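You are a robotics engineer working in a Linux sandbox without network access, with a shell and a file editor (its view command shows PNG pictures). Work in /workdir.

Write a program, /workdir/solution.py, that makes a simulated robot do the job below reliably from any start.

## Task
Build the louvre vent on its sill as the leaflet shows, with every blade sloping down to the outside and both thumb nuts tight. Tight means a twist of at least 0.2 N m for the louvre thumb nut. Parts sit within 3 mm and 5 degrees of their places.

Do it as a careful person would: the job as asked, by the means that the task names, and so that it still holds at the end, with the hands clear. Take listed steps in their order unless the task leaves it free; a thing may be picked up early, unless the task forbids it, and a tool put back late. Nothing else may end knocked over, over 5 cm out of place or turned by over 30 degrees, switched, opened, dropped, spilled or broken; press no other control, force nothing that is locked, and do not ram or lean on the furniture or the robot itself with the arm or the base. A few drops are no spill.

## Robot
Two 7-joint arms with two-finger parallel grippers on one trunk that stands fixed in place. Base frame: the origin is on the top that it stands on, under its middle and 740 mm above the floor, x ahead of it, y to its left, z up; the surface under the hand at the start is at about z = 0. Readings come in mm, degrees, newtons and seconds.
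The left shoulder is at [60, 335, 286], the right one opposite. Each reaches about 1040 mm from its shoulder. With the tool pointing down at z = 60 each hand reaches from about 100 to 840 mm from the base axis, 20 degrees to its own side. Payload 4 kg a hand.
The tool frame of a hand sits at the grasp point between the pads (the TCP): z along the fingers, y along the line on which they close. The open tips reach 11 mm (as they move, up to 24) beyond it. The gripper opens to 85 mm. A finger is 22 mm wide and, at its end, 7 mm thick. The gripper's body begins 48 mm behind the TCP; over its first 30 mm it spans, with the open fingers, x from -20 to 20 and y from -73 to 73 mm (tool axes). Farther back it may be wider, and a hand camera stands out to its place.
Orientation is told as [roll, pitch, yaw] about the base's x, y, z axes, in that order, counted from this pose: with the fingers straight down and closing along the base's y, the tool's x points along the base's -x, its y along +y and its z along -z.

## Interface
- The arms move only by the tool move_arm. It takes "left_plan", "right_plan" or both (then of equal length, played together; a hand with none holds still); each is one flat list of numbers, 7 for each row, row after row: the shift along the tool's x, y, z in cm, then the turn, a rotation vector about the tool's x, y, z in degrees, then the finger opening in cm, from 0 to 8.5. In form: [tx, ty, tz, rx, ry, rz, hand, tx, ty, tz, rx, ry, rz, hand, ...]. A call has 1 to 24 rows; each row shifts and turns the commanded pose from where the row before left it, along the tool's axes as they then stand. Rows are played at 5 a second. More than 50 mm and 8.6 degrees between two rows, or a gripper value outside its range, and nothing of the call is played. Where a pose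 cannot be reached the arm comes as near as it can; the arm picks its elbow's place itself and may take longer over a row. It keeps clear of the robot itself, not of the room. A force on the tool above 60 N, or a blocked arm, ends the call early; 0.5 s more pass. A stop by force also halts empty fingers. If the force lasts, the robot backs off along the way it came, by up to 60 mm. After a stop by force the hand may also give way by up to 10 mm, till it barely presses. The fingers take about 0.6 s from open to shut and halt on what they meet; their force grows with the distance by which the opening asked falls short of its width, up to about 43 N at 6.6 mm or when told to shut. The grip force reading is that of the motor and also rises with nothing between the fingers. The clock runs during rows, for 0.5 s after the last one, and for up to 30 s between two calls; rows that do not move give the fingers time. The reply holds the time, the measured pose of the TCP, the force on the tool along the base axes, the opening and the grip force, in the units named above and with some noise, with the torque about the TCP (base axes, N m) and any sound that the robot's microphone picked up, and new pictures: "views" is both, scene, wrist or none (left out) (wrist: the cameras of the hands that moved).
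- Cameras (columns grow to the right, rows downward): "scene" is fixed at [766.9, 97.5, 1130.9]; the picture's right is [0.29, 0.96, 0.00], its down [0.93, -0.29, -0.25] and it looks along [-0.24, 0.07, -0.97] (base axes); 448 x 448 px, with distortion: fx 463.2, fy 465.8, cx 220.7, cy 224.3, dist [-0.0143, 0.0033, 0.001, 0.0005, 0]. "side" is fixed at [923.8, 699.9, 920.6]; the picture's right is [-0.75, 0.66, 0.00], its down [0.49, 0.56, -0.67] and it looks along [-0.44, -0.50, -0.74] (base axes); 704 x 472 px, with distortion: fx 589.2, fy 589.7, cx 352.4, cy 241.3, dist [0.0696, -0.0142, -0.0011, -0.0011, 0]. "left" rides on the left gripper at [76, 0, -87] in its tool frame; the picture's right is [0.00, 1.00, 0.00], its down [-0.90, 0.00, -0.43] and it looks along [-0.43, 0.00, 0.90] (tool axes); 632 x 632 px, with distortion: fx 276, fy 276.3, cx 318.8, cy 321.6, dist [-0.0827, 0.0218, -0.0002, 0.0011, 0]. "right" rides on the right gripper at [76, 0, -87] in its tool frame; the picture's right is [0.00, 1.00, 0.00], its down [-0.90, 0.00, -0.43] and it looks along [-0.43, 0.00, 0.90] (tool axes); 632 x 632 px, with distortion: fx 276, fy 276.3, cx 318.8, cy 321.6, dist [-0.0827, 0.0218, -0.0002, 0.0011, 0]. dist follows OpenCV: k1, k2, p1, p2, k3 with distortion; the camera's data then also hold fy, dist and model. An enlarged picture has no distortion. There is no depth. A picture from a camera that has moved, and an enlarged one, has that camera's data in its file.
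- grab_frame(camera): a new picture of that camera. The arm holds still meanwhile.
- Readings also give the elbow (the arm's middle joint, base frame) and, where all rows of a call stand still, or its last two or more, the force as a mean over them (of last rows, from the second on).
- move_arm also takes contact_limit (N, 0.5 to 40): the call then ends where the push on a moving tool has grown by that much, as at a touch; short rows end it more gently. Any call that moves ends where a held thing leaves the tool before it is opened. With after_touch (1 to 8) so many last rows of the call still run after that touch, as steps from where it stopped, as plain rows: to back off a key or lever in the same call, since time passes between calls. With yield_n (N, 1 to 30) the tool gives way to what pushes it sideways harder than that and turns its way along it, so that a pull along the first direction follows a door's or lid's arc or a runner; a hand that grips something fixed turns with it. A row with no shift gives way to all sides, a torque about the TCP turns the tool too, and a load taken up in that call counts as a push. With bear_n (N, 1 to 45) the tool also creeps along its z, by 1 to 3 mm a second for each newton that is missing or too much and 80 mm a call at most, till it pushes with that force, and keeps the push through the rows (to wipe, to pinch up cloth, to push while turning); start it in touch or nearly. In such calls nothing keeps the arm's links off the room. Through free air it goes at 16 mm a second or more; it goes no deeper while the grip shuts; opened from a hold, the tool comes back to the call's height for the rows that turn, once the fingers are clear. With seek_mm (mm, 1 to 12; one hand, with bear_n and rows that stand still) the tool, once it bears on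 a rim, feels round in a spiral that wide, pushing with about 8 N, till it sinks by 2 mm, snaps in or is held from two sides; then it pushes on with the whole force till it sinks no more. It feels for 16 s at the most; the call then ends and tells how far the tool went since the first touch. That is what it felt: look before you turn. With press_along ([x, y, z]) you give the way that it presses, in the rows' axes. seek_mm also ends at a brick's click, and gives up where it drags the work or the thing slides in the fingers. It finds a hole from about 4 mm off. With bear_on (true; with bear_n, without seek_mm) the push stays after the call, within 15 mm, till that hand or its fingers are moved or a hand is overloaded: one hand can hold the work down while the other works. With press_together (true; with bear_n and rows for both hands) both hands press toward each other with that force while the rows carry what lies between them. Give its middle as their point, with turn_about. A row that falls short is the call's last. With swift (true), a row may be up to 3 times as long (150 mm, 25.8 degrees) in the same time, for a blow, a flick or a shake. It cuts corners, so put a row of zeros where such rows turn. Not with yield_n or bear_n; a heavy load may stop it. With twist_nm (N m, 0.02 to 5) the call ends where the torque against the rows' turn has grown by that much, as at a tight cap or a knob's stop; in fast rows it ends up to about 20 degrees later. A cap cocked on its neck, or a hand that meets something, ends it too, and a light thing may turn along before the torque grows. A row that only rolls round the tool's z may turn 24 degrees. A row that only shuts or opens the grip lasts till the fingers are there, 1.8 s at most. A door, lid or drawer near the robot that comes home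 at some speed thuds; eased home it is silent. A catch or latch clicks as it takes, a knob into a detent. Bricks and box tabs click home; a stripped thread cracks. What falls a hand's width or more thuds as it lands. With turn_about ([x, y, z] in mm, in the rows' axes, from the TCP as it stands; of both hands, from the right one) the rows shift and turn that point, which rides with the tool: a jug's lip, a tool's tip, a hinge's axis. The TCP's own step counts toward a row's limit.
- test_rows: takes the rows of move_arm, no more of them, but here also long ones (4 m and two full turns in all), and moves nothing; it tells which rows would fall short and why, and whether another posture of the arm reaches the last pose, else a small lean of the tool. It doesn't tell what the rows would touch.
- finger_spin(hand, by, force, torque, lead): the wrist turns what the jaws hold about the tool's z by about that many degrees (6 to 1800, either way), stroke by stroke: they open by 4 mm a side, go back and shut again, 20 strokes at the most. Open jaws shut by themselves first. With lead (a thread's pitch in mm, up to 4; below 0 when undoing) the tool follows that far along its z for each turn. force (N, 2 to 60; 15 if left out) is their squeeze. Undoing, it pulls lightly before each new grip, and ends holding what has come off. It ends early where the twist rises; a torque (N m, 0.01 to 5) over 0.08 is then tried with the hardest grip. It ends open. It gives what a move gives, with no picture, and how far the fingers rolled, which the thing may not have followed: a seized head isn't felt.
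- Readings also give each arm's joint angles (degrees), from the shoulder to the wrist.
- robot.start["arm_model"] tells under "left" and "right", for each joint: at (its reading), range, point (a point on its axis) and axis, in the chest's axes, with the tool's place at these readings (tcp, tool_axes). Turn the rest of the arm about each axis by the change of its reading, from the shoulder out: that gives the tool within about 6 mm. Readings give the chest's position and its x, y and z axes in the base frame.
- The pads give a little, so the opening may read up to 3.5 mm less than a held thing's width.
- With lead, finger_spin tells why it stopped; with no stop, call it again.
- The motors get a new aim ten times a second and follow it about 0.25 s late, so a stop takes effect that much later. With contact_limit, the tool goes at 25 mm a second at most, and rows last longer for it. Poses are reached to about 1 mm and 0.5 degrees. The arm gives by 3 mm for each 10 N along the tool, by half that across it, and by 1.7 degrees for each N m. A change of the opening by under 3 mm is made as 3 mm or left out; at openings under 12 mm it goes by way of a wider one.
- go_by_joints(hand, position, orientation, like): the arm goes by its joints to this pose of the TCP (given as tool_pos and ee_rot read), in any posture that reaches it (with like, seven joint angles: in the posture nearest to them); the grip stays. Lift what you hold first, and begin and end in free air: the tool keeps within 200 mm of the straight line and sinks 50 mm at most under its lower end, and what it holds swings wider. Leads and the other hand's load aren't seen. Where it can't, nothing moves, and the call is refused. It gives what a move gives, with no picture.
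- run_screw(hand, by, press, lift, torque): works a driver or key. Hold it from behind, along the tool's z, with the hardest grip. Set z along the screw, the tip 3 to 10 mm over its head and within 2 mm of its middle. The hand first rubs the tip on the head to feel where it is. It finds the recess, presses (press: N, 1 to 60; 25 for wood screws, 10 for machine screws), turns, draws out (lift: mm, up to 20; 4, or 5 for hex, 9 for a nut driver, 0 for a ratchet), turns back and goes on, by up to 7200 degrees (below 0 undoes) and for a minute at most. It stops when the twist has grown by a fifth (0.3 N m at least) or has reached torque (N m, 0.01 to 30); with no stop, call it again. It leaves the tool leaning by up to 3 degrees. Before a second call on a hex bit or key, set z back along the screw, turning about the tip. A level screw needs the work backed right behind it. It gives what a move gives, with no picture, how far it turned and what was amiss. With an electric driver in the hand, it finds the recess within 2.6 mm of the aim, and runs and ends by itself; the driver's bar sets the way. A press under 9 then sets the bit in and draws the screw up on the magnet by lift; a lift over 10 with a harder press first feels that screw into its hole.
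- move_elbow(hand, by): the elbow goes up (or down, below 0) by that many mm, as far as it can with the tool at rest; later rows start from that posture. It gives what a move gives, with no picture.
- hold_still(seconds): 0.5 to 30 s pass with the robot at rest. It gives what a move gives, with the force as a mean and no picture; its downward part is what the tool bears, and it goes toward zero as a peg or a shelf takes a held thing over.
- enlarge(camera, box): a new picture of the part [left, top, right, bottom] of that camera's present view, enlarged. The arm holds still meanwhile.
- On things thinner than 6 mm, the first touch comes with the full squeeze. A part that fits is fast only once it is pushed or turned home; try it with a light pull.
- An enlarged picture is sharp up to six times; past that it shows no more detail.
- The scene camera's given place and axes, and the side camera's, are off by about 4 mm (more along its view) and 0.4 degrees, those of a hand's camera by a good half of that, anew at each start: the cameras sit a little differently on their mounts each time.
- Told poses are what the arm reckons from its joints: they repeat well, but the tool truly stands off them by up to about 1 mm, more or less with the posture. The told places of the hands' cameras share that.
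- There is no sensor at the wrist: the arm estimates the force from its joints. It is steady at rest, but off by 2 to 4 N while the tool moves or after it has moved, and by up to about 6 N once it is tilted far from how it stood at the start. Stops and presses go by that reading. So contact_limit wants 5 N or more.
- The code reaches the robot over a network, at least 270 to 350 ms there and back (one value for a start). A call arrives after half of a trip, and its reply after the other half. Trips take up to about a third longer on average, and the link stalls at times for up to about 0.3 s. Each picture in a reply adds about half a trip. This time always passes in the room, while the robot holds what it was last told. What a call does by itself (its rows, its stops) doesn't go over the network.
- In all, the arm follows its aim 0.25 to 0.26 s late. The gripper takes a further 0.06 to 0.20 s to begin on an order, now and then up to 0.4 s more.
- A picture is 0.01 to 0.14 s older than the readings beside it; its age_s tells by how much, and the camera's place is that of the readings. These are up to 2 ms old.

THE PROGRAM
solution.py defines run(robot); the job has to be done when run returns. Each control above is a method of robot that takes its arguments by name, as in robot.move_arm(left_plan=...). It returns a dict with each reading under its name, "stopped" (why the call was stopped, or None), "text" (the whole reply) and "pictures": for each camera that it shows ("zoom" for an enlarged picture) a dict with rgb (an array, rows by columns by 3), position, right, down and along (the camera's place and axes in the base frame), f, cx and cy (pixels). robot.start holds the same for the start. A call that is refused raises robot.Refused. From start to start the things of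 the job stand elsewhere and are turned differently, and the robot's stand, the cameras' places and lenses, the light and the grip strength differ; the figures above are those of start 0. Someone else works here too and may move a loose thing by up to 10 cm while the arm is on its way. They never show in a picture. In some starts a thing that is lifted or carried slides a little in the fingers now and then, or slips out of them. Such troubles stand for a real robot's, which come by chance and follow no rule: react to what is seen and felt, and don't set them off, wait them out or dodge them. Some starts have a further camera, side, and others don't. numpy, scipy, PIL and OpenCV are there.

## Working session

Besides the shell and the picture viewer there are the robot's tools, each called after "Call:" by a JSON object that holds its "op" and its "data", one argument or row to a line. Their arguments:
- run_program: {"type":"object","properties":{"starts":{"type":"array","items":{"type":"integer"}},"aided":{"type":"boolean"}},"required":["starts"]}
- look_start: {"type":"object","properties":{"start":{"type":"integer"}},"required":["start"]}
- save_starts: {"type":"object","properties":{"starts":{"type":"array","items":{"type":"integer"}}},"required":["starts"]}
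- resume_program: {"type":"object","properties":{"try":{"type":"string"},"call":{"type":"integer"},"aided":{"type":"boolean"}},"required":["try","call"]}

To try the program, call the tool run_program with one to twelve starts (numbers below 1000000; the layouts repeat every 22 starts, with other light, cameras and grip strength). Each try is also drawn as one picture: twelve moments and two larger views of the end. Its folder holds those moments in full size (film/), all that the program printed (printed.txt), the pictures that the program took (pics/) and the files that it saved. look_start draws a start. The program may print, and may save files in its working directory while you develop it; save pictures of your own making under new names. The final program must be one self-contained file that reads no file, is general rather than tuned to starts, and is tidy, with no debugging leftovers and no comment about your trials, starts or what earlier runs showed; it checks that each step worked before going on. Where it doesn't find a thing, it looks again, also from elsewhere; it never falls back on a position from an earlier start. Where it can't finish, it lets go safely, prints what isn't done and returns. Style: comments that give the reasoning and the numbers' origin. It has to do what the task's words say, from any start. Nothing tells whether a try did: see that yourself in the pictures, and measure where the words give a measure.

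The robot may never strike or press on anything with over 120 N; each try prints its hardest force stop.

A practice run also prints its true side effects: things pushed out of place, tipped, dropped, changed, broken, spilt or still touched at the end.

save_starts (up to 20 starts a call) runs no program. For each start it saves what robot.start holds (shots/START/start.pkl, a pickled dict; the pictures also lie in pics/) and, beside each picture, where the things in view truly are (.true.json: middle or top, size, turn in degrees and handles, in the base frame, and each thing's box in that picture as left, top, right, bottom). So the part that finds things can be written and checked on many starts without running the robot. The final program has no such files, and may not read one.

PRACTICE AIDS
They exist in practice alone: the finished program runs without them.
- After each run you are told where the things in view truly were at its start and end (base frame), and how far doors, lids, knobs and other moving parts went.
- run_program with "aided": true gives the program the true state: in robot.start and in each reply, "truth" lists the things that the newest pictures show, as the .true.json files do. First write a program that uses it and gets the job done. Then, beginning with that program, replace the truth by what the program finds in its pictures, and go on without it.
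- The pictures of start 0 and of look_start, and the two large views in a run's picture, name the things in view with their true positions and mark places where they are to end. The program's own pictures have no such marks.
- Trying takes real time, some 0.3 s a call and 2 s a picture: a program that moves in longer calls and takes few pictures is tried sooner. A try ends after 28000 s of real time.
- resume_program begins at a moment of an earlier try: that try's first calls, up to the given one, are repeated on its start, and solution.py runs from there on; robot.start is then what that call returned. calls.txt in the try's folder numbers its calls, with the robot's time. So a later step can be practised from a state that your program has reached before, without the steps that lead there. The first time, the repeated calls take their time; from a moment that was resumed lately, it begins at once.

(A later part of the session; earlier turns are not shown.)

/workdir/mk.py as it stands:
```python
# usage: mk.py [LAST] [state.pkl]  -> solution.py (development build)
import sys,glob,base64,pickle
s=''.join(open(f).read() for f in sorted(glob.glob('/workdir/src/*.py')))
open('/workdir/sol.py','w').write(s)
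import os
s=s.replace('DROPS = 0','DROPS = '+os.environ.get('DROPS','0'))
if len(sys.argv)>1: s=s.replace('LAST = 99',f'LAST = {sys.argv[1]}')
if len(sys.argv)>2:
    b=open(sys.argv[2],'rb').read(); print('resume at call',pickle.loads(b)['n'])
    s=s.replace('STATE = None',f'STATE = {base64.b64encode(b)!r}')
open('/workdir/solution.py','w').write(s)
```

```bash
cd /workdir && cat src/f_job.py src/z_dev.py
```

```text
# ---------------------------------------------------------------------------- knowing the table

KIT = {'channel': 2, 'head': 1, 'grey holder': 4, 'black holder': 4, 'nut': 2}
LEAFLET_TOP = 265.0
# Places to look at, for the left hand; the right one takes their mirror images.  A picture from
# 460 mm up takes in half a metre square or more: the first two cover most of what an arm reaches.
OUTLOOKS = (((280, 130), (480, 330)), ((560, 80), (320, 430)), ((200, 200), (660, 330)))
# Scores of match: a part that is there gives 0.35 to 0.85, bare table or another thing under 0.25.
SURE, LIKELY, GONE = 0.45, 0.25, 0.15
SEARCHES = 4    # for one missing part


class Table:
    """What is where on the table, and the arms' ways above it."""

    def __init__(self, robot):
        self.robot = robot
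        self.arms = [Arm(robot, 'left'), Arm(robot, 'right')]
        self.random = np.random.default_rng(0)
        self.things = []        # all that is known, but for what a hand holds
        self.loose = []         # those of them that are still to be fitted
        self.fitted = []        # and those that are, in the leaflet's order
        self.missing = []       # parts to be looked for, with the pose in which they were last known
        self.floor = LEAFLET_TOP    # the height that travel keeps above; lower once the leaflet is found
        self.sill = None
        self.spots = None       # places that are surely on the table
        self.slots = []         # the poses of the blades in their rack

    def others(self, thing):
        return [t for t in self.things if t is not thing]

    def obstacles(self):
        return np.concatenate([POLE] + [t.boxes() for t in self.things])

    def hiding(self, thing, pictures):
        return in_the_way(self.others(thing), thing.shape, thing.pose, pictures)

    def add(self, part):
        self.things.append(part)
        self.loose.append(part)

    def remove(self, part):
        self.things = self.others(part)
        self.loose = [t for t in self.loose if t is not part]
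        self.fitted = [t for t in self.fitted if t is not part]

    def lose(self, part):
        self.remove(part)
        self.missing.append(part)

    def other_arm(self, arm):
        return self.arms[arm is self.arms[0]]

    def travel(self, arm, posture):
        """Takes the arm to a posture above all things, the other arm having made room."""
        self.park(self.other_arm(arm))
        self.swing(arm, posture)

    def swing(self, arm, posture):
        obstacles = np.r_[self.obstacles(), self.other_arm(arm).boxes()]
        for q in route(arm, posture, obstacles, self.random, self.floor):
            arm.go_by_joints(q)

    def park(self, arm):
        if not arm.parked:
            self.swing(arm, best_posture(arm, [PARKED[arm.side]], POLE)[0])
            arm.parked = True

    def look(self, arm, around=None):
        """A picture from the hand, with what the robot hides in it marked."""
        picture = arm.picture(around)
        own = move_boxes(arm.tool, np.r_[hand_boxes(round(arm.gap))[:7], arm.load])
        pole = [box((-20, 20), (-20, 20), (z, z + 100)) for z in range(0, 800, 100)]
        for b in np.r_[own, self.other_arm(arm).boxes(), BASES, POLE[1:], pole]:
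            picture.cover(box_corners(b))
        return picture

    def views(self, arm, target, far, count, size=None, whim=5):
        """Pictures of the target from that far, with the hand turned differently for each; with a
        size, enlarged to take in so many mm round it.  Fewer if the arm cannot get there.
        With more whim, the first view is less often the plain one from above."""
        obstacles = np.r_[self.obstacles(), PARKING[-arm.side]]
        poses = viewpoints(target, far)
        poses = poses[hand_clearance(poses, hand_boxes(85), np.r_[obstacles, BASES], self.floor) > 28]
        eyes = (poses @ CAMERA)[:, :3, 3]
        clear = np.array([not blocked(target[None], eye, [s for t in self.things if point_gaps(target[None], t.boxes()).min() > 5
                                                         for s in t.solids()])[0] for eye in eyes])
        pictures = []
        if len(poses):
            q, miss = arm.chain.postures(poses, np.zeros(len(poses)))
            merit = posture_merit(arm, q, miss, obstacles)
            fresh = np.array([300 - 3 * lean_of(T) for T in poses]) - np.abs(q[:, 6]) / 10 + self.random.uniform(0, whim, len(q))
            while len(pictures) < count and merit.max() > 0.3:
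                best = np.argmax((merit > 0.3) * merit * fresh * np.where(clear, 1, 0.2))
                merit[best] = 0
                try:
                    self.travel(arm, q[best])
                except Trouble as trouble:
                    print(f'a view is left out: {trouble}')
                    continue
                pictures.append(self.look(arm, size and target + block(*[(-size, size)] * 3)))
                unlike = [angle(T, poses[best]) + np.linalg.norm(eye - eyes[best]) / 3 for T, eye in zip(poses, eyes)]
                fresh = np.minimum(fresh, unlike) if len(pictures) > 1 else np.array(unlike)
        return pictures

    def close_views(self, target, size=None, count=3, whim=5):
        """Pictures of a place, by the arm that is nearest or already at work."""
        pictures = []
        for arm in sorted(self.arms, key=lambda a: np.linalg.norm(target - a.chain.shoulder) + 200 * a.parked):
            pictures += self.views(arm, target, 360, count - len(pictures), size, whim)
        return pictures

    def overview(self, arm, places):
        return [p for x, y in places for p in self.views(arm, np.array([x, arm.side * y, 0]), 460, 1)]

    def survey(self):
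        """Finds the sill, the leaflet and all parts, and the cameras' true seats on the hands."""
        for arm in self.arms:
            if arm.tool[2, 3] < 330:
                arm.move(pose(np.r_[arm.tool[:2, 3], 330], arm.tool[:3, :3]), contact_limit=15)
        seen, outlooks = {arm: self.overview(arm, OUTLOOKS[0]) for arm in self.arms}, list(OUTLOOKS[1:])

        def insist(kind, find, sure, least):
            """Adds what find gives, having looked from further places as long as it was in doubt."""
            while True:
                score, T = (find(sum(seen.values(), [])) or [(0, None)])[0]
                self.note(kind, score, T is not None and apart(np.eye(4), T))
                if score > sure or not outlooks:
                    break
                places = outlooks.pop(0)
                for arm in self.arms:
                    seen[arm] += self.overview(arm, places)
            if score < least:
                raise Trouble(f'the {kind} is nowhere to be seen')
            self.things.append(Thing(kind, T))
            return self.things[-1]

        self.sill = insist('sill', lambda pictures: detect(pictures, 'sill', (350, 0), 550, 1), 0.3, GONE)
        poses = []
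        for arm in self.arms:
            seen[arm] += self.views(arm, self.sill.middle(), 330, 4)
            poses.append(self.calibrate(arm, seen[arm]))
        self.sill.pose = between(*poses, 0.5)
        for arm, T in zip(self.arms, poses):
            arm.bias = T @ inverse(self.sill.pose)
        insist('leaflet', find_leaflet, 1.25, 1)
        self.floor = CEILING
        middle = self.sill.middle()
        rack = insist('rack', lambda pictures: detect(pictures, 'rack', middle, 560, 1, things=self.things), SURE, LIKELY)
        for y in SLOTS:
            self.add(Thing('blade', rack.pose @ shift(0, y, RACK_FLOOR)))
        pictures = sum(seen.values(), [])
        for kind, count in KIT.items():
            found = detect(pictures, kind, middle, 560, count + 1, things=self.things)
            self.note(kind, [round(s, 2) for s, _ in found])
            for score, T in (found + [(0, self.sill.pose)] * count)[:count]:
                (self.add if score > SURE else self.missing.append)(Thing(kind, T))
        for part in self.loose:
            self.locate(part, best_views(pictures, part.shape, part.pose, self.hiding(part, pictures)), 4)
        self.slots = [t.pose for t in self.loose if t.kind == 'blade']
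        # Whatever lies between the things that stand on the table is table too.
        hull = ConvexHull([t.middle()[:2] for t in self.things]).equations
        grid = np.array(list(itertools.product(range(0, 900, 20), range(-600, 600, 20), [0.0])))
        self.spots = grid[(grid[:, :2] @ hull[:, :2].T + hull[:, 2]).max(1) < 0]
        self.hunt()

    def calibrate(self, arm, pictures):
        """Fits the sill and the camera's seat together: seen from all sides, only the true seat
        puts the sill in one place."""
        shape = self.sill.shape
        fits = []
        for flip in (0, 180):
            for picture in pictures:
                picture.set_fix(np.eye(4))
            T = home_in(pictures, shape, self.sill.pose @ turn(Z, flip), Z, (X, Y), 9, 2, finest=1.5)[1]
            T, share = refine(pictures, shape, T, (5, 5, 0.5, 0, 0, 2), 8, calibrate=True)
            fits.append((share, T, inverse(pictures[0].told) @ pictures[0].frame))
        share, self.sill.pose, arm.fix = max(fits, key=lambda f: f[0])
        self.note('calibration', arm.name, [round(f[0], 2) for f in fits], apart(np.eye(4), self.sill.pose), apart(np.eye(4), arm.fix))
        for picture in pictures:
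            picture.set_fix(arm.fix)
        return self.sill.pose

    def locate(self, part, pictures, reach):
        """Fits a resting part within reach of where it was.  False if it is not there."""
        if not pictures:
            return False
        others = self.hiding(part, pictures)
        turns = not spins_freely(part.kind, part.pose)
        score, T = home_in(pictures, part.shape, part.pose, Z, (X, Y), reach, turns * np.degrees(reach / part.shape.radius), others)
        T, share = refine(pictures, part.shape, T, (2, 2, 0, 0, 0, 2 * turns), 2, others, pose(part.middle()))
        self.note('locate', part.kind, score, share, apart(part.pose, T))
        if score > LIKELY and share > 0.6 or score > SURE and len(pictures) > 1 or part.faint and score > GONE and share > 0.45:
            part.pose = T
            return True
        return False

    def watch(self, pictures):
        """Notes as missing each loose part whose place these pictures show without it."""
        near = np.array(list(itertools.product((-2, 0, 2), (-2, 0, 2), [0])))
        # A blade lies loose on its ledges till the next holders are on.
        for part in [t for t in self.loose + [t for t in self.fitted[-1:] if t.kind == 'blade'] if not t.faint]:
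            others = self.hiding(part, pictures)
            scores = [match(p, part.shape, part.pose, near, 1.5 / p.scale(part.middle()) + 1, others).max() for p in pictures
                      if p.scale(part.middle()) > 0.5 and in_sight(p, part.shape, part.pose, others) > 0.7]
            if scores and max(scores) < 1.5 * GONE: self.note('watch', part.kind, part.middle(), max(scores))
            if scores and max(scores) < GONE:
                self.lose(part)

    def hunt(self):
        """Looks for the missing parts: round where they were last, then everywhere.  Each new
        search for a part looks from other sides."""
        wanted = [part for part in self.missing if part.searches < SEARCHES]
        for part in wanted:
            if part in self.missing:
                middle = part.middle() * [1, 1, 0]
                pictures = self.close_views(middle + 30 * Z, 170 if part.searches % 2 else None,
                                            5 if part.searches else 4, 5 + 150 * part.searches)
                part.searches += 1
                self.watch(pictures)
                self.pick_out(pictures, middle, 260, askew=True)
        if any(part in self.missing for part in wanted):
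            pictures = [p for arm in self.arms for p in self.overview(arm, sum(OUTLOOKS, ()))]
            self.watch(pictures)
            self.pick_out(pictures, np.array([400, 0, 0]), 640)

    def pick_out(self, pictures, middle, reach, askew=False):
        """Goes to what looks like a missing part in these pictures, and takes a close look.
        With askew, a part is also looked for that does not lie on the bare table."""
        tried = []
        for part in list(self.missing):
            found = [f for rest in resting(part.kind) for f in detect(pictures, part.kind, middle, reach, 2, rest, self.things)]
            if askew and max(found, key=lambda f: f[0], default=[0])[0] < SURE:
                found += detect_askew(pictures, part.kind, middle, reach, self.things, self.random)[:2]
            self.note('hunt', part.kind, [(round(s, 2), carry(T, part.shape.middle).round().tolist()) for s, T in found if s > 0.15])
            for score, T in sorted(found, key=lambda f: -f[0])[:5]:
                place = carry(T, part.shape.middle)
                on_table = (np.linalg.norm((self.spots - place)[:, :2], axis=1).min() < 250
                            and point_gaps(place[None], np.r_[POLE, BASES]).min() > 5)
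                if score > LIKELY - 0.05 and on_table and not any(k == part.kind and np.linalg.norm(place - p) < 25 for k, p in tried):
                    tried.append((part.kind, place))
                    if self.identify(part, T):
                        break

    def identify(self, part, guess):
        """Tells from close by whether the part is where this guess has it, and how it lies."""
        shape = part.shape
        place = carry(guess, shape.middle)
        pictures = self.close_views(place, 0.7 * shape.radius + 15, 4)
        if len(pictures) < 2:
            return False
        others = in_the_way(self.things, shape, guess, pictures)
        rests = [pose(place * [1, 1, 0]) @ T for T in resting(part.kind)]
        fits = [home_in(pictures, shape, T, Z, (X, Y), 14, 0 if spins_freely(part.kind, T) else 180, others) for T in rests]
        # A pose on the bare table is the likelier one, and is taken unless another fits clearly better.
        askew = detect_askew(pictures, part.kind, place, shape.radius + 25, self.things, self.random)
        askew.append(home_in(pictures, shape, refine(pictures, shape, guess, (2,) * 6, 3, others)[0], Z, (X, Y), 1, 0, others))
        fits += [(score - 0.06, T) for score, T in askew]
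        score, T = max((f for f in fits if can_rest(shape, f[1], self.things)), key=lambda f: f[0], default=(0, guess))
        share = refine(pictures, shape, T, (0.5,) * 6, 2, others)[1]
        self.note('identify', part.kind, [round(s, 2) for s, _ in fits], share, carry(T, shape.middle), T[:3, 0], T[:3, 2])
        self.debug(pictures, part.kind, T, others)
        if score < LIKELY or share < 0.45:
            return False
        part.faint = np.linalg.norm(part.middle() - carry(T, shape.middle)) < 5
        part.pose, part.searches = T, 0
        self.missing.remove(part)
        self.add(part)
        return True


# ---- development only
import pickle, time, traceback
np.set_printoptions(precision=2, suppress=True, linewidth=200)
def note(self, *what):
    if what[0] == 'STAGE':
        return save(self)
    print('   ', *[round(float(w), 2) if isinstance(w, (float, np.floating)) else w for w in what], flush=True)
Table.note = note

class Logged:
    def __init__(s, robot):
        s.r, s.start, s.n, s.Refused = robot, robot.start, 0, robot.Refused
    def __getattr__(s, name):
        if name.startswith('_'): raise AttributeError(name)
        def call(**kw):
            try: o = getattr(s.r, name)(**kw)
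            except s.Refused as e:
                print('REFUSED', name, str(e)[:60], {k: np.round(v).tolist() for k, v in kw.items() if k in ('like', 'position')}); raise
            s.n += 1
            h = kw.get('hand') or kw.get('camera') or ('left' if 'left_plan' in kw else 'right')
            extra = {k: v for k, v in kw.items() if k not in ('hand', 'camera', 'left_plan', 'right_plan', 'position', 'orientation', 'like', 'box', 'press_along')}
            if name == 'go_by_joints': extra['dq'] = round(np.abs(np.array(kw['like']) - o[h + '_joint angles']).max())
            if name in ('grab_frame', 'enlarge'): print(f'#{s.n} {name} {h}')
            else:
                more = o['text'].split('chest axes')[-1].split('\n')[1:] + [l for l in o['text'].split('\n') if 'sound' in l]
                print(f"#{s.n} {o['time_s']:.0f}s {name} {h}", extra, o[h + '_tool_pos'], o[h + '_ee_rot'], 'F', o[h + '_ft_force'], 'M', o[h + '_moment'], 'gap', o[h + '_finger_gap'], o[h + '_grip_force'], ' | '.join(l[:110] for l in more), flush=True)
            return o
        return call

def debug(self, pictures, kind, T, others=()):
    for k, picture in enumerate(pictures):
        im = picture.rgb[..., ::-1].astype(np.uint8).copy()
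        for u, v in edge_samples(picture, SHAPES[kind], T, others)[1]:
            if abs(u) < 2000 and abs(v) < 2000: cv2.circle(im, (int(round(u)), int(round(v))), 1, (0, 0, 255), -1)
        cv2.imwrite(f'fit_{self.robot.n:03d}_{k}_{kind.split()[-1]}.jpg', im)
Table.debug = debug

def save(job):
    robot = job.robot
    for a in job.arms: a.lens.rgb = a.lens.free = None; a.lens.cache = {}
    state = dict(n=robot.n, job={k: v for k, v in vars(job).items() if k not in ('robot', 'arms', 'things', 'loose', 'sill', 'missing', 'fitted', 'failed')},
                 arms=[{**{k: v for k, v in vars(a).items() if k not in ('chain', 'lens', 'robot', 'reply')}, 'chain': vars(a.chain), 'lens': vars(a.lens)} for a in job.arms],
                 things=[(t.kind, t.pose, t in job.loose) for t in job.things], missing=[(t.kind, t.pose) for t in job.missing],
                 fitted=[job.things.index(t) for t in job.fitted])
    pickle.dump(state, open(f'state_{robot.n:03d}.pkl', 'wb'))
    print(f'=== fitted {len(job.fitted)} at call {robot.n}', flush=True)

def restore(robot, state):
    def make(cls, d):
        o = cls.__new__(cls); o.__dict__.update(d); return o
    job = make(Job, state['job']); job.robot = robot; robot.n = state['n']; job.failed = []; vars(job).setdefault('slots', [])
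    job.arms = [make(Arm, {**a, 'chain': make(Chain, a['chain']), 'lens': make(Picture, a['lens']), 'robot': robot}) for a in state['arms']]
    job.things = [Thing(k, T) for k, T, _ in state['things']]
    job.loose = [t for t, s in zip(job.things, state['things']) if s[2]]
    job.missing = [Thing(*m) for m in state['missing']]
    job.fitted = [job.things[k] for k in state['fitted']]
    job.sill = next(t for t in job.things if t.kind == 'sill')
    return job

STATE = None
LAST = 99
final_run, final_advance, final_withdraw = run, Job.advance, Job.withdraw

def advance(self):
    if len(self.fitted) >= LAST: raise KeyboardInterrupt
    final_advance(self)
Job.advance = advance

DROPS = 0
final_pick, final_survey = Job.pick, Job.survey

def let_fall(job, part, plan):
    arm, rnd, kind = plan.arm, job.dice, part.kind
    h = rnd.uniform(55, 110); arm.move(shift(z=h) @ arm.aim, contact_limit=GUARD)
    if kind == 'blade':
        T = shift(*rnd.uniform(-25, 25, 2)) @ pose(arm.aim[:3, 3]) @ turn(Z, rnd.uniform(-25, 25)) @ pose(-arm.aim[:3, 3]) @ arm.aim @ turn(X, rnd.uniform(-15, 15))
        options = [T]
    else:
        a = {'nut': 58, 'channel': 20, 'head': 12}.get(kind, 55)
        options = [arm.aim @ turn(Y, s * a) for s in rnd.permutation([1, -1])] + [arm.aim @ turn(X, 35 * s) for s in (1, -1)]
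    boxes = np.r_[hand_boxes(plan.grasp.opening), arm.load]
    for T in options:
        if hand_clearance(line_of([arm.aim, T], 10), boxes, np.r_[job.obstacles(), BASES]).min() > 5 and lean_of(T) < 70:
            arm.back.append(arm.aim); arm.move(T, contact_limit=GUARD); break
    part.pose = arm.tool @ inverse(plan.grasp.tool); job.missing.append(part); arm.let_go(plan.grasp.opening + 10)
    raise Slipped(f'DEV dropped the {kind} from {h:.0f} at {part.middle().round()}')

def pick(self, part, plan):
    final_pick(self, part, plan)
    if part.kind in getattr(self, 'victims', ()):
        self.victims.remove(part.kind); let_fall(self, part, plan)
Job.pick = pick

def survey(self):
    final_survey(self)
    if not DROPS: return
    self.dice = np.random.default_rng(int(abs(self.robot.start['left_tool_pos'][0]) * 10) + DROPS)
    for kind in ['nut', self.dice.choice(['grey holder', 'black holder']), self.dice.choice(['channel', 'channel', 'head'])]:
        kind = str(kind); self.victims = [kind]
        ways = [Way([self.sill.pose @ T for T in w.poses], w.merit) for w in ways_to(*next(s for s in STEPS if s[0] == kind))]
        options = [(t, next(self.plans(t, [t.pose], [way_down(t.pose)], True), None)) for t in self.loose if t.kind == kind]
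        options = [o for o in options if o[1]]
        if not options: continue
        part, plan = options[self.dice.integers(len(options))]; setback = False
        for k in range(8):
            self.note('STAGE', k)
            try:
                if k == 0: self.carry(part, plan, False)
                elif setback or part in self.missing: setback = False; self.regroup()
                elif lean_of(part.pose @ turn(X, 180)) < 3 and part.pose[2, 3] < 3 or kind == 'channel' and abs(part.pose[2, 2]) > 0.998:
                    print(f'DEV {kind} stands at {part.middle().round()}'); break
                else:
                    plan = self.relay(part, ways)
                    print(f'DEV {kind} lies {part.middle().round()} z-axis {part.pose[:3, 2].round(2)}; relay {plan and (round(plan.merit, 2), plan.grasp.width)}')
                    if not plan: break
                    self.carry(part, plan, False)
            except Trouble as trouble:
                print(f'setback: {trouble}'); setback = True
    self.victims = ['blade']
Job.survey = survey

def run(robot):
    import builtins
    t0 = time.time(); said = []
    def tee(*a, **k):
        if a and isinstance(a[0], str) and not a[0].startswith(('#', '   ', '===')): said.append(f'[{robot.n}] ' + a[0][:130])
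        builtins.print(*a, **k)
    globals()['print'] = tee
    robot = Logged(robot)
    try:
        if STATE:
            import base64
            job = restore(robot, pickle.loads(base64.b64decode(STATE))); job.carry_on(); job.withdraw()
        else:
            final_run(robot)
    except KeyboardInterrupt:
        pass
    except Exception:
        traceback.print_exc(); said.append(traceback.format_exc()[-600:])
    builtins.print(' ' * 2600)
    builtins.print('\n'.join(said), 'wall', round(time.time() - t0), 'cpu', round(time.process_time()), 'MB', __import__('resource').getrusage(0).ru_maxrss // 1024)
```

```bash
cd /workdir && sed -n 1,250p src/g_build.py
```

```text
# ------------------------------------------------------------------------------------- building

STEPS = [step for level in range(4) for step in (('grey holder', 1, level), ('black holder', -1, level), ('blade', 0, level))]
STEPS += [('channel', 1, 0), ('channel', -1, 0), ('head', 0, 0), ('nut', 1, 0), ('nut', -1, 0)]
GUARD = 14      # N: ends a move through what should be free air; the reading itself is off by up to 6
TOUCH = 8       # N: the least that is surely a touch
SEATED = 3.5    # mm: a touch this near the expected height is the seat; the nearest rim lies 5 mm higher
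TORQUE = 0.4    # N m: twice what is asked, since the wrist's reading is off by some 0.1
TRIES = 14      # moves and searches that one step may take


class Job(Table):
    """The steps of the leaflet."""

    def __init__(self, robot):
        super().__init__(robot)
        self.failed = []            # plans that met something
        self.skew = np.eye(4)       # corrects the measured pose of what is held
        self.setback = False
        self.twists = [1, -1, 1]    # the first nut is tried again once the second has pulled the head down

    # Choosing what to move where.

    def plans(self, part, starts, ways, fitting, without=None):
        """The plans for a part, best first; those much like one that has failed come last."""
        def ends(plan):
            return [T @ plan.grasp.tool for T in (plan.start, plan.way.poses[-1])]

        starts, doubtful = [U for T in starts for U in twins(part.kind, T)], []
        for plan in plans(self.arms, part, grasps_of(part.kind, fitting), starts, ways, self.others(without),
                          [t for t in self.loose if t is not without]):
            if any(plan.arm is old.arm and all(distance(A, B) < 15 and angle(A, B) < 12 for A, B in zip(ends(plan), ends(old)))
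                   for old in self.failed):
                doubtful.append(plan)
            else:
                yield plan
        yield from doubtful

    def free_spots(self, part):
        """Places on the table with room for this part and a hand, the roomiest first."""
        obstacles = np.concatenate([POLE, BASES] + [t.boxes() for t in self.others(part)])
        size = np.linalg.norm(part.shape.corners[:, :2] - part.shape.middle[:2], axis=1).max()
        room = np.minimum(point_gaps(self.spots, obstacles).min(1), point_gaps(self.spots + 120 * Z, obstacles).min(1))
        spots = []
        for k in np.argsort(-room):
            if room[k] > min(size, 40) + 8 and all(np.linalg.norm(self.spots[k] - spot) > 70 for spot in spots):
                spots.append(self.spots[k])
        return spots[:8]

    def stands(self, part, spot, quarters):
        """The poses in which the part has room on this spot, so many quarter turns off upright.
        For no spot: in the rack's free slots."""
        if spot is None:
            poses = [slot @ turn(Z, yaw) for slot in self.slots for yaw in (0, 180)]
        else:
            poses = [pose(spot) @ turn(Z, yaw) @ T for T in resting(part.kind) if quarter_turns(part.kind, T) == quarters
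                     for yaw in range(0, 360, 45)]
        around = np.concatenate([t.boxes() for t in self.others(part) if spot is not None or t.kind != 'rack'])
        return [T for T in poses if hand_clearance(T[None], part.shape.boxes, around, -np.inf)[0] > (2 if spot is None else 8)]

    def relay(self, part, ways):
        """A plan that sets the part down where it can be taken better, and more upright if it has
        fallen over; or None.  It is worth as much as its worse half."""
        lying = quarter_turns(part.kind, part.pose)
        best = None
        # Failing a quarter turn toward upright, it is moved as it lies to where there is room for that.
        for quarters in sorted({max(lying - 1, 0), lying}):
            for spot in [None] * (part.kind == 'blade') + self.free_spots(part):
                goals = [way_down(T) for T in self.stands(part, spot, quarters - 1)] if quarters else ways
                stands, onward = self.stands(part, spot, quarters), {}
                for plan in itertools.islice(self.plans(part, stands, goals, not quarters), 100):
                    for T in twins(part.kind, plan.start)[:2]:
                        onward.setdefault(T.round(3).tobytes(), way_down(T)._replace(merit=np.sqrt(plan.merit)))
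                # A quarter turn is a gain even where the next move is not yet in sight.
                for T in stands * (quarters < lying):
                    onward.setdefault(T.round(3).tobytes(), way_down(T)._replace(merit=0.3))
                plan = next(self.plans(part, [part.pose], list(onward.values()), False), None)
                if plan and (not best or plan.merit > best.merit):
                    best = plan
                if best and best.merit > 0.2:
                    return best
            if best and best.merit > 0.03:
                break
        return best

    def make_room(self, part, ways):
        """A neighbour that stands in the part's way and a plan that moves it off; or None."""
        def gap(other):
            return min(np.linalg.norm(other.middle() - p) for p in (part.middle(), ways[0].poses[-1][:3, 3]))

        for other in sorted((t for t in self.loose if t is not part), key=gap)[:6]:
            if next(self.plans(part, [part.pose], ways, True, other), None):
                spots = sorted(self.free_spots(other), key=lambda spot: -np.linalg.norm(spot - other.middle()))
                for spot in [None] * (other.kind == 'blade') + spots:
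                    stands = [T for quarters in range(quarter_turns(other.kind, other.pose) + 1) for T in self.stands(other, spot, quarters)]
                    plan = next(self.plans(other, [other.pose], [way_down(T) for T in stands if distance(T, other.pose) > 30], False), None)
                    if plan:
                        return other, plan
        return None

    def choose(self, kind, ways):
        """What to move next toward this step: a part, its plan, and whether that is the step itself."""
        parts = [t for t in self.loose if t.kind == kind]
        options = [(part, next(self.plans(part, [part.pose], ways, True), None)) for part in parts]
        options = [(part, plan, True) for part, plan in options if plan]
        if options and kind == 'blade':
            # The blade next to the sill goes first: the louvre soon stands in the hand's way.
            return min(options, key=lambda o: distance(o[0].pose, self.sill.pose) + 500 * (o[1].merit < 0.1))
        if options:
            return max(options, key=lambda o: o[1].merit)
        for part in sorted(parts, key=lambda t: quarter_turns(kind, t.pose)):
            plan = self.relay(part, ways)
            if plan:
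                return part, plan, False
        for part in parts:
            other = self.make_room(part, ways)
            if other:
                return *other, False
        raise Trouble(f'no way to fit a {kind}' if parts else f'no {kind} is to be found')

    # Moving a part.

    def go(self, arm, *goals, **options):
        """A move that should touch nothing."""
        stopped = arm.move(*goals, contact_limit=GUARD, **options)
        if stopped:
            raise Trouble(f'the {arm.name} hand was stopped: {stopped}')

    def back_out(self, arm):
        """Takes the hand back to the height of travel by the way that it came."""
        while arm.back:
            if all(arm.move(arm.back[-1], contact_limit=force) for force in (GUARD, 25, 35)):
                raise Trouble(f'the {arm.name} hand is stuck')
            arm.back.pop()

    def look_round(self, arm):
        """A picture before the hand goes down.  Someone may have moved something into its way."""
        picture, known = self.look(arm), len(self.missing)
        self.watch([picture])
        if len(self.missing) > known:
            raise Trouble(f'a {self.missing[-1].kind} is not where it was')
        return picture

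    def pick(self, part, plan):
        arm, grasp = plan.arm, plan.grasp
        part.pose = plan.start
        self.travel(arm, plan.pick)
        arm.back = [arm.tool]
        for height, reach in ((55, 6), (0, 4)):
            if not self.locate(part, [self.look_round(arm)], reach):
                self.lose(part)
                raise Trouble(f'the {part.kind} is not where it was')
            arm.settle()
            arm.back.append(arm.tool)
            stopped = arm.move(shift(z=height) @ part.pose @ grasp.tool, opening=grasp.opening, contact_limit=GUARD)
            if stopped:
                self.failed.append(plan)
                self.lose(part)
                raise Trouble(f'the hand met something over the {part.kind}: {stopped}')
        arm.move(opening=max(grasp.width - 8, 0), rest=1)
        if not arm.grips(grasp.width):
            gap = arm.gap
            arm.let_go(grasp.opening)
            self.lose(part)
            raise Trouble(f'the fingers closed to {gap} mm on the {part.kind}')
        self.remove(part)
        arm.load, arm.width = held_boxes(part.shape, grasp), grasp.width
        arm.back = [way_in(part.shape, grasp, [part.pose])[0]]
        # Edge on, depth is told only by the edge's width, with an error of some mm.  But that error
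        # stays the same, and here the pose is known: so only what changes from now on counts.
        self.skew = inverse(self.measure(arm, part, grasp)[0] @ grasp.tool) if edge_on(grasp) else np.eye(4)

    def measure(self, arm, part, grasp):
        """The part's pose in the fingers, and the share of its edges that bears that out.  It can
        have slid and turned only along the pads."""
        shape = part.shape
        spots = edge_marks(grasp)[:, None] if edge_on(grasp) else [carry(inverse(grasp.tool), shape.corners)]
        pictures = [arm.picture(carry(arm.tool, spot)) for spot in spots]
        fingers = [box_planes(b) for b in move_boxes(arm.tool, hand_boxes(grasp.width)[:7])]
        x, y, z = arm.tool[:3, :3].T
        fits = []
        for degrees in (0,) if edge_on(grasp) else (0, -5, 5, -10, 10):
            T = arm.tool @ turn(Y, degrees) @ inverse(grasp.tool)
            if edge_on(grasp):
                T, share = refine(pictures, shape, T, (3, 0.5, 2, 0.3, 3, 0.3), 4, fingers, arm.tool)
            else:
                T = home_in(pictures, shape, T, y, (x, z), 7, 2.5, fingers, 0.4)[1]
                T, share = refine(pictures, shape, T, (1.5, 0.5, 1.5, 0.3, 2, 0.3), 1.5, fingers, arm.tool)
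            # Of poses that fit about as well, the one that calls for the least slide is the likeliest.
            fits.append((share - angle(arm.tool, T @ grasp.tool) / 200 - distance(arm.tool, T @ grasp.tool) / 200, T))
        share, T = max(fits, key=lambda f: f[0])
        self.note('held', part.kind, share, apart(np.eye(4), inverse(arm.tool) @ T @ grasp.tool))
        self.debug(pictures, part.kind, T, fingers)
        return inverse(arm.tool) @ T, share

    def frame_error(self, arm, picture, without=None):
        """How far this picture puts the sill and what is on it from their known place.  What the
        arm reckons in this posture is off by as much, so goals near the sill are moved alike."""
        built = [t for t in [self.sill] + self.fitted if t is not without]
        others = in_the_way([t for t in self.things if t not in built], self.sill.shape, self.sill.pose, [picture])
        error, share = refine([picture], joined(built), arm.bias, (1, 1, 1, 0.15, 0.15, 0.15), 2, others, picture.frame)
        self.note('frame', share, apart(self.sill.pose @ shift(z=180), error @ self.sill.pose @ shift(z=180)))
        return error if share > 0.4 else arm.bias

    def place(self, part, plan, fitting):
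        arm, grasp = plan.arm, plan.grasp
        self.travel(arm, plan.place)
        picture = self.look_round(arm)
        error = self.frame_error(arm, picture) if fitting else np.eye(4)
        held, share = self.measure(arm, part, grasp)
        held = self.skew @ held if share > 0.45 else inverse(grasp.tool)
        slide = np.abs(apart(np.eye(4), held @ grasp.tool))
        self.note('slide', slide)
        if fitting and share <= 0.45:
            raise Trouble('it is not seen clearly in the fingers')
        if fitting and edge_on(grasp) and (slide > (2, 2, 3, 2, 2, 2)).any():
            raise Trouble('it has slid in the fingers')
        goals = [error @ T @ inverse(held) for T in plan.way.poses]
        arm.back = [arm.tool]
        arm.settle()
        self.go(arm, goals[0])
        arm.back.append(goals[0])
        arm.settle()
        (getattr(self, 'fit_' + part.kind.split()[-1]) if fitting else self.set_down)(arm, *goals[1:])
        self.note('at seat', apart(goals[-1] @ held, arm.tool @ held))
        arm.let_go(grasp.opening)
        part.pose = plan.way.poses[-1]
        self.add(part)
        arm.back = way_out(grasp, arm.tool)[:0:-1]

    def carry(self, part, plan, fitting):
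        """Brings a part to its place.  One that will not go there is put back."""
        arm = plan.arm
        self.pick(part, plan)
        undo = plan._replace(way=way_down(part.pose), place=plan.pick)
        for goal in (plan, plan, undo, undo):
            try:
                self.back_out(arm)
                self.place(part, goal, fitting and goal is plan)
                break
            except Slipped:
                part.pose = arm.tool @ inverse(plan.grasp.tool)
                self.missing.append(part)
                arm.let_go(plan.grasp.opening)
                raise
            except Trouble as trouble:
                print(f'{part.kind}: {trouble}')
        if arm.width:
            self.put_down(arm)
            self.missing.append(part)
```

```bash
cd /workdir && sed -n 250,460p src/g_build.py
```

```text
            self.missing.append(part)
        self.back_out(arm)
        if goal is undo:
            self.failed.append(plan)
            raise Trouble(f'the {part.kind} did not get to its place')

    def put_down(self, arm):
        """The last resort: what the hand holds goes straight down till it touches, and is let go."""
        arm.back.append(arm.tool)
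        arm.move(shift(z=-hand_clearance(arm.tool[None], arm.load, (), most=np.inf)[0] - 2) @ arm.tool, contact_limit=TOUCH)
        arm.let_go(arm.width + 16)

    # Fitting.  Each gets the tool's poses along the rest of the part's way.

    def lower(self, arm, goal):
        """Sets the part down by touch.  Gives how far above the goal it came to rest."""
        arm.move(shift(z=-2) @ goal, step=1.5, contact_limit=TOUCH)
        return arm.tool[2, 3] - goal[2, 3]

    def set_down(self, arm, goal):
        if self.lower(arm, goal) > 6:
            raise Trouble('it meets something on its way down')

    def thread_on(self, arm, goal):
        """Lowers a part over a stud or a post.  Where it lands on a rim, the hand feels round."""
        for _ in range(3):
            if self.lower(arm, goal) < SEATED:
                return
            arm.move(rest=2, bear_n=10, seek_mm=3, press_along=(-arm.tool[2, :3]).tolist())
            arm.settle()
            goal = shift(*(arm.tool - goal)[:2, 3]) @ goal
        if self.lower(arm, goal) > SEATED:
            raise Trouble('it does not go on')

    def fit_holder(self, arm, seat):
        def above(height):
            return shift(z=height - arm.tool[2, 3]) @ arm.aim

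        self.thread_on(arm, shift(z=POST_TOP - 10 - STUD_TOP - 4) @ arm.aim)
        arm.settle()
        # Guided by the post it goes faster, and some rubbing is no stop.
        arm.move(above(min(seat[2, 3] + 5, arm.tool[2, 3])), contact_limit=20)
        self.thread_on(arm, above(seat[2, 3]))

    def fit_blade(self, arm, seat):
        arm.move(shift(z=5) @ seat, step=3, contact_limit=TOUCH)
        if self.lower(arm, seat) > SEATED:
            raise Trouble('it does not get down to its ledges')

    def fit_channel(self, arm, seat):
        inward = unit((seat - arm.tool)[:3, 3] * [1, 1, 0])
        arm.move(pose(inward * 2.5 + Z * 1.5) @ seat, step=2, contact_limit=TOUCH + 2)
        if (seat - arm.tool)[:3, 3] @ inward > 2.5:
            raise Trouble('it does not slide on')
        self.lower(arm, shift(z=-1.5) @ arm.aim)

    def fit_head(self, arm, over, seat):
        self.go(arm, over)
        arm.back.append(over)
        arm.settle()
        self.thread_on(arm, seat)

    def fit_nut(self, arm, on, turned):
        self.thread_on(arm, on)
        # A first part of a turn under a light push starts the thread.
        arm.move(arm.aim @ inverse(on) @ turned, bear_n=5)
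        arm.settle()

    def seated(self, part, seat, pictures, error):
        """Whether these pictures show the part in its seat, as closely as the task asks."""
        T = error @ seat
        others = in_the_way(self.others(part), part.shape, T, pictures)
        slack = (2, 2, 5, 2, 2, 0) if part.kind == 'nut' else (2, 2, 2, 2, 2, 2)
        U, share = refine(pictures, part.shape, T, slack, 4, others)
        score = max(match(p, part.shape, U, np.zeros((1, 3)), 1.5 / p.scale(U[:3, 3]), others)[0] for p in pictures)
        off = np.abs(apart(T @ pose(part.shape.middle), U @ pose(part.shape.middle)))
        self.note('seated', part.kind, score, share, apart(T, U))
        self.debug(pictures, part.kind, U, others)
        return share > 0.6 and score > GONE and (off < (3, 3, 6 if part.kind == 'nut' else 3, 5, 5, 5)).all()

    def next_seat(self):
        step = STEPS[len(self.fitted)]
        return self.sill.pose @ (shift(z=THREAD_START - NUT_FOOT - 1) if step[0] == 'nut' else np.eye(4)) @ seat_of(*step)

    def accept(self, part):
        part.pose, part.faint = self.next_seat(), False
        self.remove(part)
        self.things.append(part)
        self.fitted.append(part)

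    def advance(self):
        """Does the next step of the leaflet, or a move that prepares it."""
        step = STEPS[len(self.fitted)]
        ways = [Way([self.sill.pose @ T for T in way.poses], way.merit) for way in ways_to(*step)]
        part, plan, fitting = self.choose(step[0], ways)
        self.note('PLAN', step, part.kind, fitting, plan.arm.name, plan.merit, 'lean', lean_of(plan.start @ plan.grasp.tool), lean_of(plan.way.poses[-1] @ plan.grasp.tool), part.middle())
        self.carry(part, plan, fitting)
        if fitting:
            picture = self.look(plan.arm)
            if not self.seated(part, self.next_seat(), [picture], self.frame_error(plan.arm, picture)):
                self.lose(part)
                raise Trouble(f'the {part.kind} is not seen in its place')
            self.accept(part)

    def regroup(self):
        """After a setback: the hands come up, and what is missing is looked for, first in its place."""
        for arm in self.arms:
            self.back_out(arm)
        if len(self.fitted) < len(STEPS):
            kind, seat = STEPS[len(self.fitted)][0], self.next_seat()
            middle = carry(seat, SHAPES[kind].middle)
            for part in [t for t in self.missing if t.kind == kind and np.linalg.norm((t.middle() - middle)[:2]) < 50][:1]:
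                pictures = self.close_views(middle, 0.7 * part.shape.radius + 15)
                if pictures and self.seated(part, seat, pictures, np.eye(4)):
                    self.missing.remove(part)
                    self.accept(part)
        self.hunt()

    def tighten(self, nut):
        """Spins a nut down its stud till it takes the torque, and makes sure that it then sits on the head."""
        plan = next(self.plans(nut, [nut.pose], [way_down(T) for T in twins('nut', nut.pose)], True), None)
        if not plan:
            raise Trouble('no hand gets at the nut')
        arm, grasp = plan.arm, plan.grasp
        self.travel(arm, plan.pick)
        arm.back = [arm.tool]
        error = self.frame_error(arm, self.look(arm), nut)
        picture = self.look(arm, nut.middle() + block(*[(-18, 18)] * 3))
        T, share = refine([picture], nut.shape, error @ plan.start, (1, 1, 3, 0, 0, 0), 4, self.hiding(nut, [picture]))
        self.note('nut', share, apart(error @ plan.start, T))
        self.debug([picture], 'nut', T)
        if share < 0.5:
            self.lose(nut)
            raise Trouble('the nut is not on its stud')
        arm.settle()
        self.go(arm, T @ grasp.tool, opening=grasp.opening)
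        stopped, rolled = None, 0
        # The M6 thread has a pitch of 1 mm; the nut has some 7 mm to go.
        while not stopped and rolled < 10 * 360:
            stopped = arm.call('finger_spin', hand=arm.name, by=min(1800, 10 * 360 + 6 - rolled), force=20, torque=TORQUE, lead=1)
            rolled += max(abs(arm.reply['fingers rolled']), 90)
        arm.settle()
        arm.let_go(grasp.opening)
        arm.back = way_out(grasp, arm.tool)[:0:-1]
        self.back_out(arm)
        picture = self.look(arm, nut.middle() + block(*[(-18, 18)] * 3))
        T = refine([picture], nut.shape, shift(z=-min(rolled / 360, T[2, 3] - NUT_FOOT)) @ T, (1, 1, 3, 0, 0, 0), 4)[0]
        nut.pose = shift(z=T[2, 3] - nut.pose[2, 3]) @ nut.pose
        self.note('tightened', rolled, T[2, 3])
        if 'torque' not in str(stopped) or T[2, 3] > NUT_FOOT + 3:
            raise Trouble(f'the nut stands {T[2, 3] - NUT_FOOT:.0f} mm over the head; the turning ended so: {stopped}')

    def build(self):
        self.survey()
        self.carry_on()

    def carry_on(self):
        tries = collections.Counter()
        while self.twists:
            stage = len(self.fitted), len(self.twists)
            tries[stage] += 1
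            if tries[stage] > TRIES:
                raise Trouble('too many tries')
            self.note('STAGE', stage)
            try:
                if self.setback:
                    self.setback = False
                    self.regroup()
                elif len(self.fitted) < len(STEPS):
                    self.advance()
                else:
                    self.tighten(min(self.fitted[-2:], key=lambda t: distance(t.pose, self.sill.pose @ seat_of('nut', self.twists[0], 0))))
                    self.twists.pop(0)
            except Trouble as trouble:
                print(f'setback: {trouble}')
                self.setback = True

    def withdraw(self):
        """Leaves the hands empty and clear."""
        for arm in self.arms:
            with contextlib.suppress(Trouble):
                if arm.width:
                    self.put_down(arm)
            with contextlib.suppress(Trouble):
                self.back_out(arm)
        for arm in self.arms:
            with contextlib.suppress(Trouble):
                self.park(arm)

    def undone(self):
        parts = [f'{kind} {level + 1}' if kind[-6:] in ('holder', 'blade') else kind for kind, _, level in STEPS[len(self.fitted):]]
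        return ', '.join(parts + ['tightening the nuts'] * bool(self.twists))


def run(robot):
    job = Job(robot)
    try:
        job.build()
    except Trouble as trouble:
        print(f'Stopped: {trouble}.')
    job.withdraw()
    print(f'Not done: {job.undone()}.' if job.twists else 'The louvre vent is built and both nuts are tight.')
```

```bash
cd /workdir && python3 mk.py && cat t18.py t25.py t14.py lg.sh pv.py; ls runs | tail -20; ls runs/022*342* | head -30
```

```text
from t14 import *
from mont import mont
import os,re
def pics_by_call(run):
    """my call number -> picture name"""
    calls=[int(m[1]) for l in open(f'runs/{run}/printed.txt') if (m:=re.match(r'#(\d+) (grab_frame|enlarge)',l))]
    names=sorted((f[:-4] for f in os.listdir(f'runs/{run}/pics') if f.endswith('.png') and not f.startswith('000')),key=lambda n:int(n.split('_')[0]))
    assert len(calls)==len(names),(len(calls),len(names))
    return dict(zip(calls,names))
def draw(p,sh,T,others=(),col=(0,0,255),im=None):
    im=p.rgb[...,::-1].copy() if im is None else im
    for u,v in edge_samples(p,sh,T,others)[1]:
        if abs(u)<3000 and abs(v)<3000: cv2.circle(im,(int(round(u)),int(round(v))),1,col,-1)
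    return im
def pic(run,job,n,armname=None):
    name=pics_by_call(run)[n]
    if armname is None:
        for l in open(f'runs/{run}/printed.txt'):
            if l.startswith(f'#{n} '): armname=l.split()[2]
    arm=job.arms[armname=='right']
    return Picture(runpic(run,name),arm.wood,arm.fix)
if __name__=='__main__':
    run='021_start254'; job=job_of(f'runs/{run}/state_384.pkl')
    b=[t for t in job.loose if t.kind=='blade'][0]
    ims=[]
    for n in (387,389):
        p=pic(run,job,n); 
        s,T=home_in([p],b.shape,b.pose,Z,(X,Y),4,2); print(s,apart(b.pose,T))
        print([round(float(x),2) for x in match(p,b.shape,b.pose,np.outer(np.arange(-6,7),b.pose[:3,0]),0.5)])
        ims.append(draw(p,b.shape,b.pose))
    mont(ims,2,'v/n1.jpg',700)
# blade placements: moment about the closing axis and lengthwise force on the way down
import glob,re,sys,numpy as np
from scipy.spatial.transform import Rotation as R
np.set_printoptions(precision=2,suppress=True,linewidth=200)
for f in sorted(sum((glob.glob(f'runs/{a}*/printed.txt') for a in sys.argv[1:]),[])):
    L=[l for l in open(f) if l.strip()]
    for k,l in enumerate(L):
        if not l.strip().startswith('at seat'): continue
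        nxt=next((m for m in L[k:k+14] if 'seated' in m),'')
        if 'seated blade' not in nxt: continue
        rows=[m for m in L[k-3:k] if 'move_arm' in m]; out=[]
        for m in rows:
            p,r,F,M=(np.array(eval(x)) for x in re.findall(r'\[[^]]*\]',m)[:4]); A=R.from_euler('xyz',r,degrees=True).as_matrix()@np.diag([-1,1,-1])
            y=A[:,1]*np.sign(A[2,1]); along=np.cross(y,[0,0,1]); along/=np.linalg.norm(along)
            out.append((M@y,F@along,p@along,F@y))
        o=np.array(out); 
        lean=np.degrees(np.arcsin(A[:,2]@along))
        print(f[5:17],rows[0].split()[0],'lean %3.0f'%lean,'dM',(o[1:,0]-o[0,0]),'dFl',(o[1:,1]-o[0,1]).round(1),'dl',(o[1:,2]-o[0,2]).round(1),'dFn',(o[1:,3]-o[0,3]).round(1),'| seat',np.array([float(x) for x in re.findall(r'-?\d+\.\d*',l)])[:3].round(1),nxt.split('[')[0].split()[2:], 'T' if 'stopped' in rows[-1] else '')
import sys
from data import *; import sol; from sol import *
class F: pass
def job_of(path):
    f=F(); return restore(f,pickle.load(open(path,'rb')))
def ways_of(job):
    step=STEPS[len(job.fitted)]
    return step,[Way([job.sill.pose@T for T in w.poses],w.merit) for w in ways_to(*step)]
if __name__=='__main__':
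    job=job_of('runs/019_start201/state_378.pkl')
    step,ways=ways_of(job)
    part,pl,f=job.choose(step[0],ways)
    print(pl.pick,pl.place)
    a=pl.arm; a.q=pl.pick; a.gap=4.4; a.load=held_boxes(part.shape,pl.grasp); job.remove(part)
    o=job.other_arm(a); o.q=best_posture(o,[PARKED[o.side]],POLE)[0]
    qs=route(a,pl.place,np.r_[job.obstacles(),o.boxes()],job.random,job.floor)
    for q in qs: print(q, a.chain.forward(q[None])[0][0][:3,3])
    for q in np.linspace(pl.pick,qs[0],9): T=a.chain.forward(q[None])[0][0]; print(T[:3,3],lean_of(T))
#!/bin/bash
# lg.sh run from to : compact log between call numbers
python3 - "$@" <<'PY'
import sys,re
run,a,b=sys.argv[1],int(sys.argv[2]),int(sys.argv[3]); brief=len(sys.argv)>4; n=0
for l in open(f'/workdir/runs/{run}/printed.txt'):
    m=re.match(r'#(\d+)',l)
    if m: n=int(m[1])
    if not l.strip() or not a<=n<=b: continue
    if re.match(r'#\d+ (grab_frame|enlarge)',l): continue
    if brief and ('go_by_joints' in l and 'REFUSED' not in l): continue
    l=re.sub(r' M \[[^]]*\]','',l).replace("'contact_limit': ",'cl').replace('move_arm ','').replace('go_by_joints','J').replace('the force on the tool changed by as much as was asked','TOUCH').replace('array','').replace(', ',',')
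    l=re.sub(r'; the commanded.*','',l); l=re.sub(r' +',' ',l)
    print(l.rstrip()[:260])
PY
# pv.py RUN cols size call[:x0,y0,x1,y1] ... -> v/a.png
import sys,os,re,cv2,numpy as np
run,cols,size=sys.argv[1],int(sys.argv[2]),int(sys.argv[3])
calls=[int(m[1]) for l in open(f'runs/{run}/printed.txt') if (m:=re.match(r'#(\d+) (grab_frame|enlarge)',l))]
names=sorted((f for f in os.listdir(f'runs/{run}/pics') if f.endswith('.png') and not f.startswith('000')),key=lambda n:int(n.split('_')[0]))
by=dict(zip(calls,names)); ims=[]
if os.path.exists('v/a.png'): os.remove('v/a.png')
for a in sys.argv[4:]:
    n,*c=a.split(':')
    if n[0]=='f':
        import glob; im=cv2.imread(sorted(glob.glob(f'runs/{run}/fit_{n[1:]}*'))[0])
    else: im=cv2.imread(f'runs/{run}/pics/{by[int(n)]}')
    if c: x0,y0,x1,y1=map(int,c[0].split(',')); im=im[y0:y1,x0:x1]
    im=cv2.resize(im,(size,size),interpolation=cv2.INTER_AREA if im.shape[0]>size else cv2.INTER_CUBIC)
    cv2.putText(im,a,(4,16),0,0.5,(0,255,255),1); ims.append(im)
while len(ims)%cols: ims.append(np.zeros_like(ims[0]))
cv2.imwrite('v/a.png',np.vstack([np.hstack(ims[k:k+cols]) for k in range(0,len(ims),cols)]))
020_start231
020_start232
020_start234
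020_start235
020_start238
020_start240
020_start241
021_start244
021_start248
021_start249
021_start254
021_start257
021_start262
022_start330
022_start331
022_start332
022_start335
022_start336
022_start342
022_start344
calls.txt
film
film.png
fit_065_0_channel.jpg
fit_065_1_channel.jpg
fit_065_2_channel.jpg
fit_065_3_channel.jpg
fit_099_0_nut.jpg
fit_099_1_nut.jpg
fit_099_2_nut.jpg
fit_099_3_nut.jpg
fit_130_0_holder.jpg
fit_130_1_holder.jpg
fit_130_2_holder.jpg
fit_130_3_holder.jpg
fit_141_0_holder.jpg
fit_158_0_holder.jpg
fit_195_0_head.jpg
fit_195_1_head.jpg
fit_195_2_head.jpg
fit_195_3_head.jpg
fit_205_0_holder.jpg
fit_213_0_holder.jpg
fit_224_0_holder.jpg
fit_232_0_holder.jpg
fit_243_0_blade.jpg
fit_243_1_blade.jpg
fit_269_0_blade.jpg
fit_269_1_blade.jpg
fit_269_2_blade.jpg
```

```bash
cd /workdir && ./lg.sh 022_start342 362 392 b; cat data.py; python3 pv.py 022_start342 3 480 369 371 374 375 382 383
```

```text
 held blade 0.99 [ 0.38 0.66 -0.86 0. -0.3 -0.29]
 slide [0.04 0. 0.22 0.17 0.09 0.21]
#363 1452s right {cl14} [532.0,164.3,82.4] [-0.2,-15.3,92.2] F [0.2,0.9,-0.7] gap 4.5 26.2
#364 1456s right {cl8} [532.8,164.3,57.5] [-0.2,-15.2,92.7] F [-1.5,0.5,1.3] gap 4.5 25.8
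 at seat [ 0.61 -0.23 -0.3 -0.09 -0.11 0.16]
#365 1457s right {} [532.4,163.9,56.5] [-0.1,-15.1,92.7] F [-2.1,0.7,-0.4] gap 20.7 0.0
#366 1460s right {cl14} [531.9,163.9,87.3] [-0.2,-15.1,92.7] F [-1.4,1.1,-1.9] gap 20.7 0.0
#367 1467s right {cl14} [532.4,163.7,260.8] [-0.2,-15.1,92.7] F [-2.2,0.5,-1.9] gap 20.7 0.0
setback: the blade did not get to its place
=== fitted 5 at call 367
=== fitted 5 at call 367
 PLAN ('blade',0,1) blade True left 0.23 lean 15.0 37.7 [532.08 192.1 30.5 ]
 locate blade 0.8 0.98 [-1.66 -0.56 -0. -0. -0. -0.15]
#372 1501s left {cl14} [530.3,219.5,112.3] [0.1,-14.9,-87.2] F [-0.6,-2.7,2.9] gap 20.4 0.0
 locate blade 0.81 0.85 [-4.17 -0.22 0. -0. 0. 0.01]
#374 1505s left {cl14} [531.3,214.8,56.8] [0.1,-14.9,-87.2] F [-1.6,-1.3,1.0] gap 20.4 0.0
#375 1506s left {} [530.8,214.3,57.7] [0.0,-15.3,-87.3] F [-2.1,-0.7,2.0] gap 4.5 25.4
 held blade 0.73 [-1.28 0.63 -1.09 -0.23 -0.88 0.02]
#378 1517s left {cl14} [530.1,214.9,281.8] [0.2,-15.2,-87.3] F [-1.0,1.2,-1.3] gap 4.5 25.3
 frame 0.88 [-0.73 0.68 0.11 -0.01 0.07 -0.11]
 held blade 0.72 [-0.74 0.63 -1.73 -0.22 -1.7 -0.24]
 slide [0.53 0.01 0.65 0. 0.82 0.26]
#384 1531s left {cl14} [335.4,141.8,145.9] [-35.8,-11.8,98.1] F [-1.0,1.8,0.8] gap 4.5 25.9
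#385 1533s left {cl8} [336.1,142.4,139.1] [-35.7,-11.9,98.1] F [-1.3,2.0,0.9] gap 4.5 25.0 stopped in row 5 (left hand): TOUCH
#386 1535s left {cl8} [336.4,143.4,135.4] [-35.9,-11.6,98.4] F [-0.4,2.3,1.7] gap 4.5 25.9 stopped in row 7 (left hand): TOUCH
blade: it does not get down to its ledges
#387 1536s left {cl14} [335.8,142.0,144.6] [-35.4,-12.6,97.8] F [0.8,4.9,-3.8] gap 4.5 25.6
#388 1542s left {cl14} [338.5,137.4,273.7] [-35.8,-12.4,98.2] F [-2.2,0.0,0.2] gap 4.5 25.7
 frame 0.89 [-0.48 0.03 0.23 -0.05 0.09 -0.06]
 held blade 0.74 [-1.75 0.59 -1.85 -0.2 -1.62 -0.02]
 slide [0.48 0.04 0.75 0.03 0.74 0.04]
import json,glob,pickle,os,numpy as np
STARTS=sorted(int(d) for d in os.listdir('/workdir/shots'))
def load(i):
    s=pickle.load(open(f'/workdir/shots/{i}/start.pkl','rb')); T={}
    for f in glob.glob(f'/workdir/shots/{i}/pics/*.true.json'):
        for t in json.load(open(f))['things']: T[(t['name'],tuple(t['centre']))]=t
    return s,list(T.values())
def runpic(run,n):
    import cv2
    c=json.load(open(f'/workdir/runs/{run}/pics/{n}.json'))
    for k in('position','right','down','along'): c[k]=np.array(c[k])
    c['rgb']=cv2.imread(f'/workdir/runs/{run}/pics/{n}.png')[...,::-1].copy()
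    return cTraceback (most recent call last):
  File "/workdir/pv.py", line 12, in <module>
    else: im=cv2.imread(f'runs/{run}/pics/{by[int(n)]}')
                                           ~~^^^^^^^^
KeyError: 369
```

```bash
cd /workdir && python3 pv.py 022_start342 3 480 371 373 376 377 382 383
```

```text
(no output)
```

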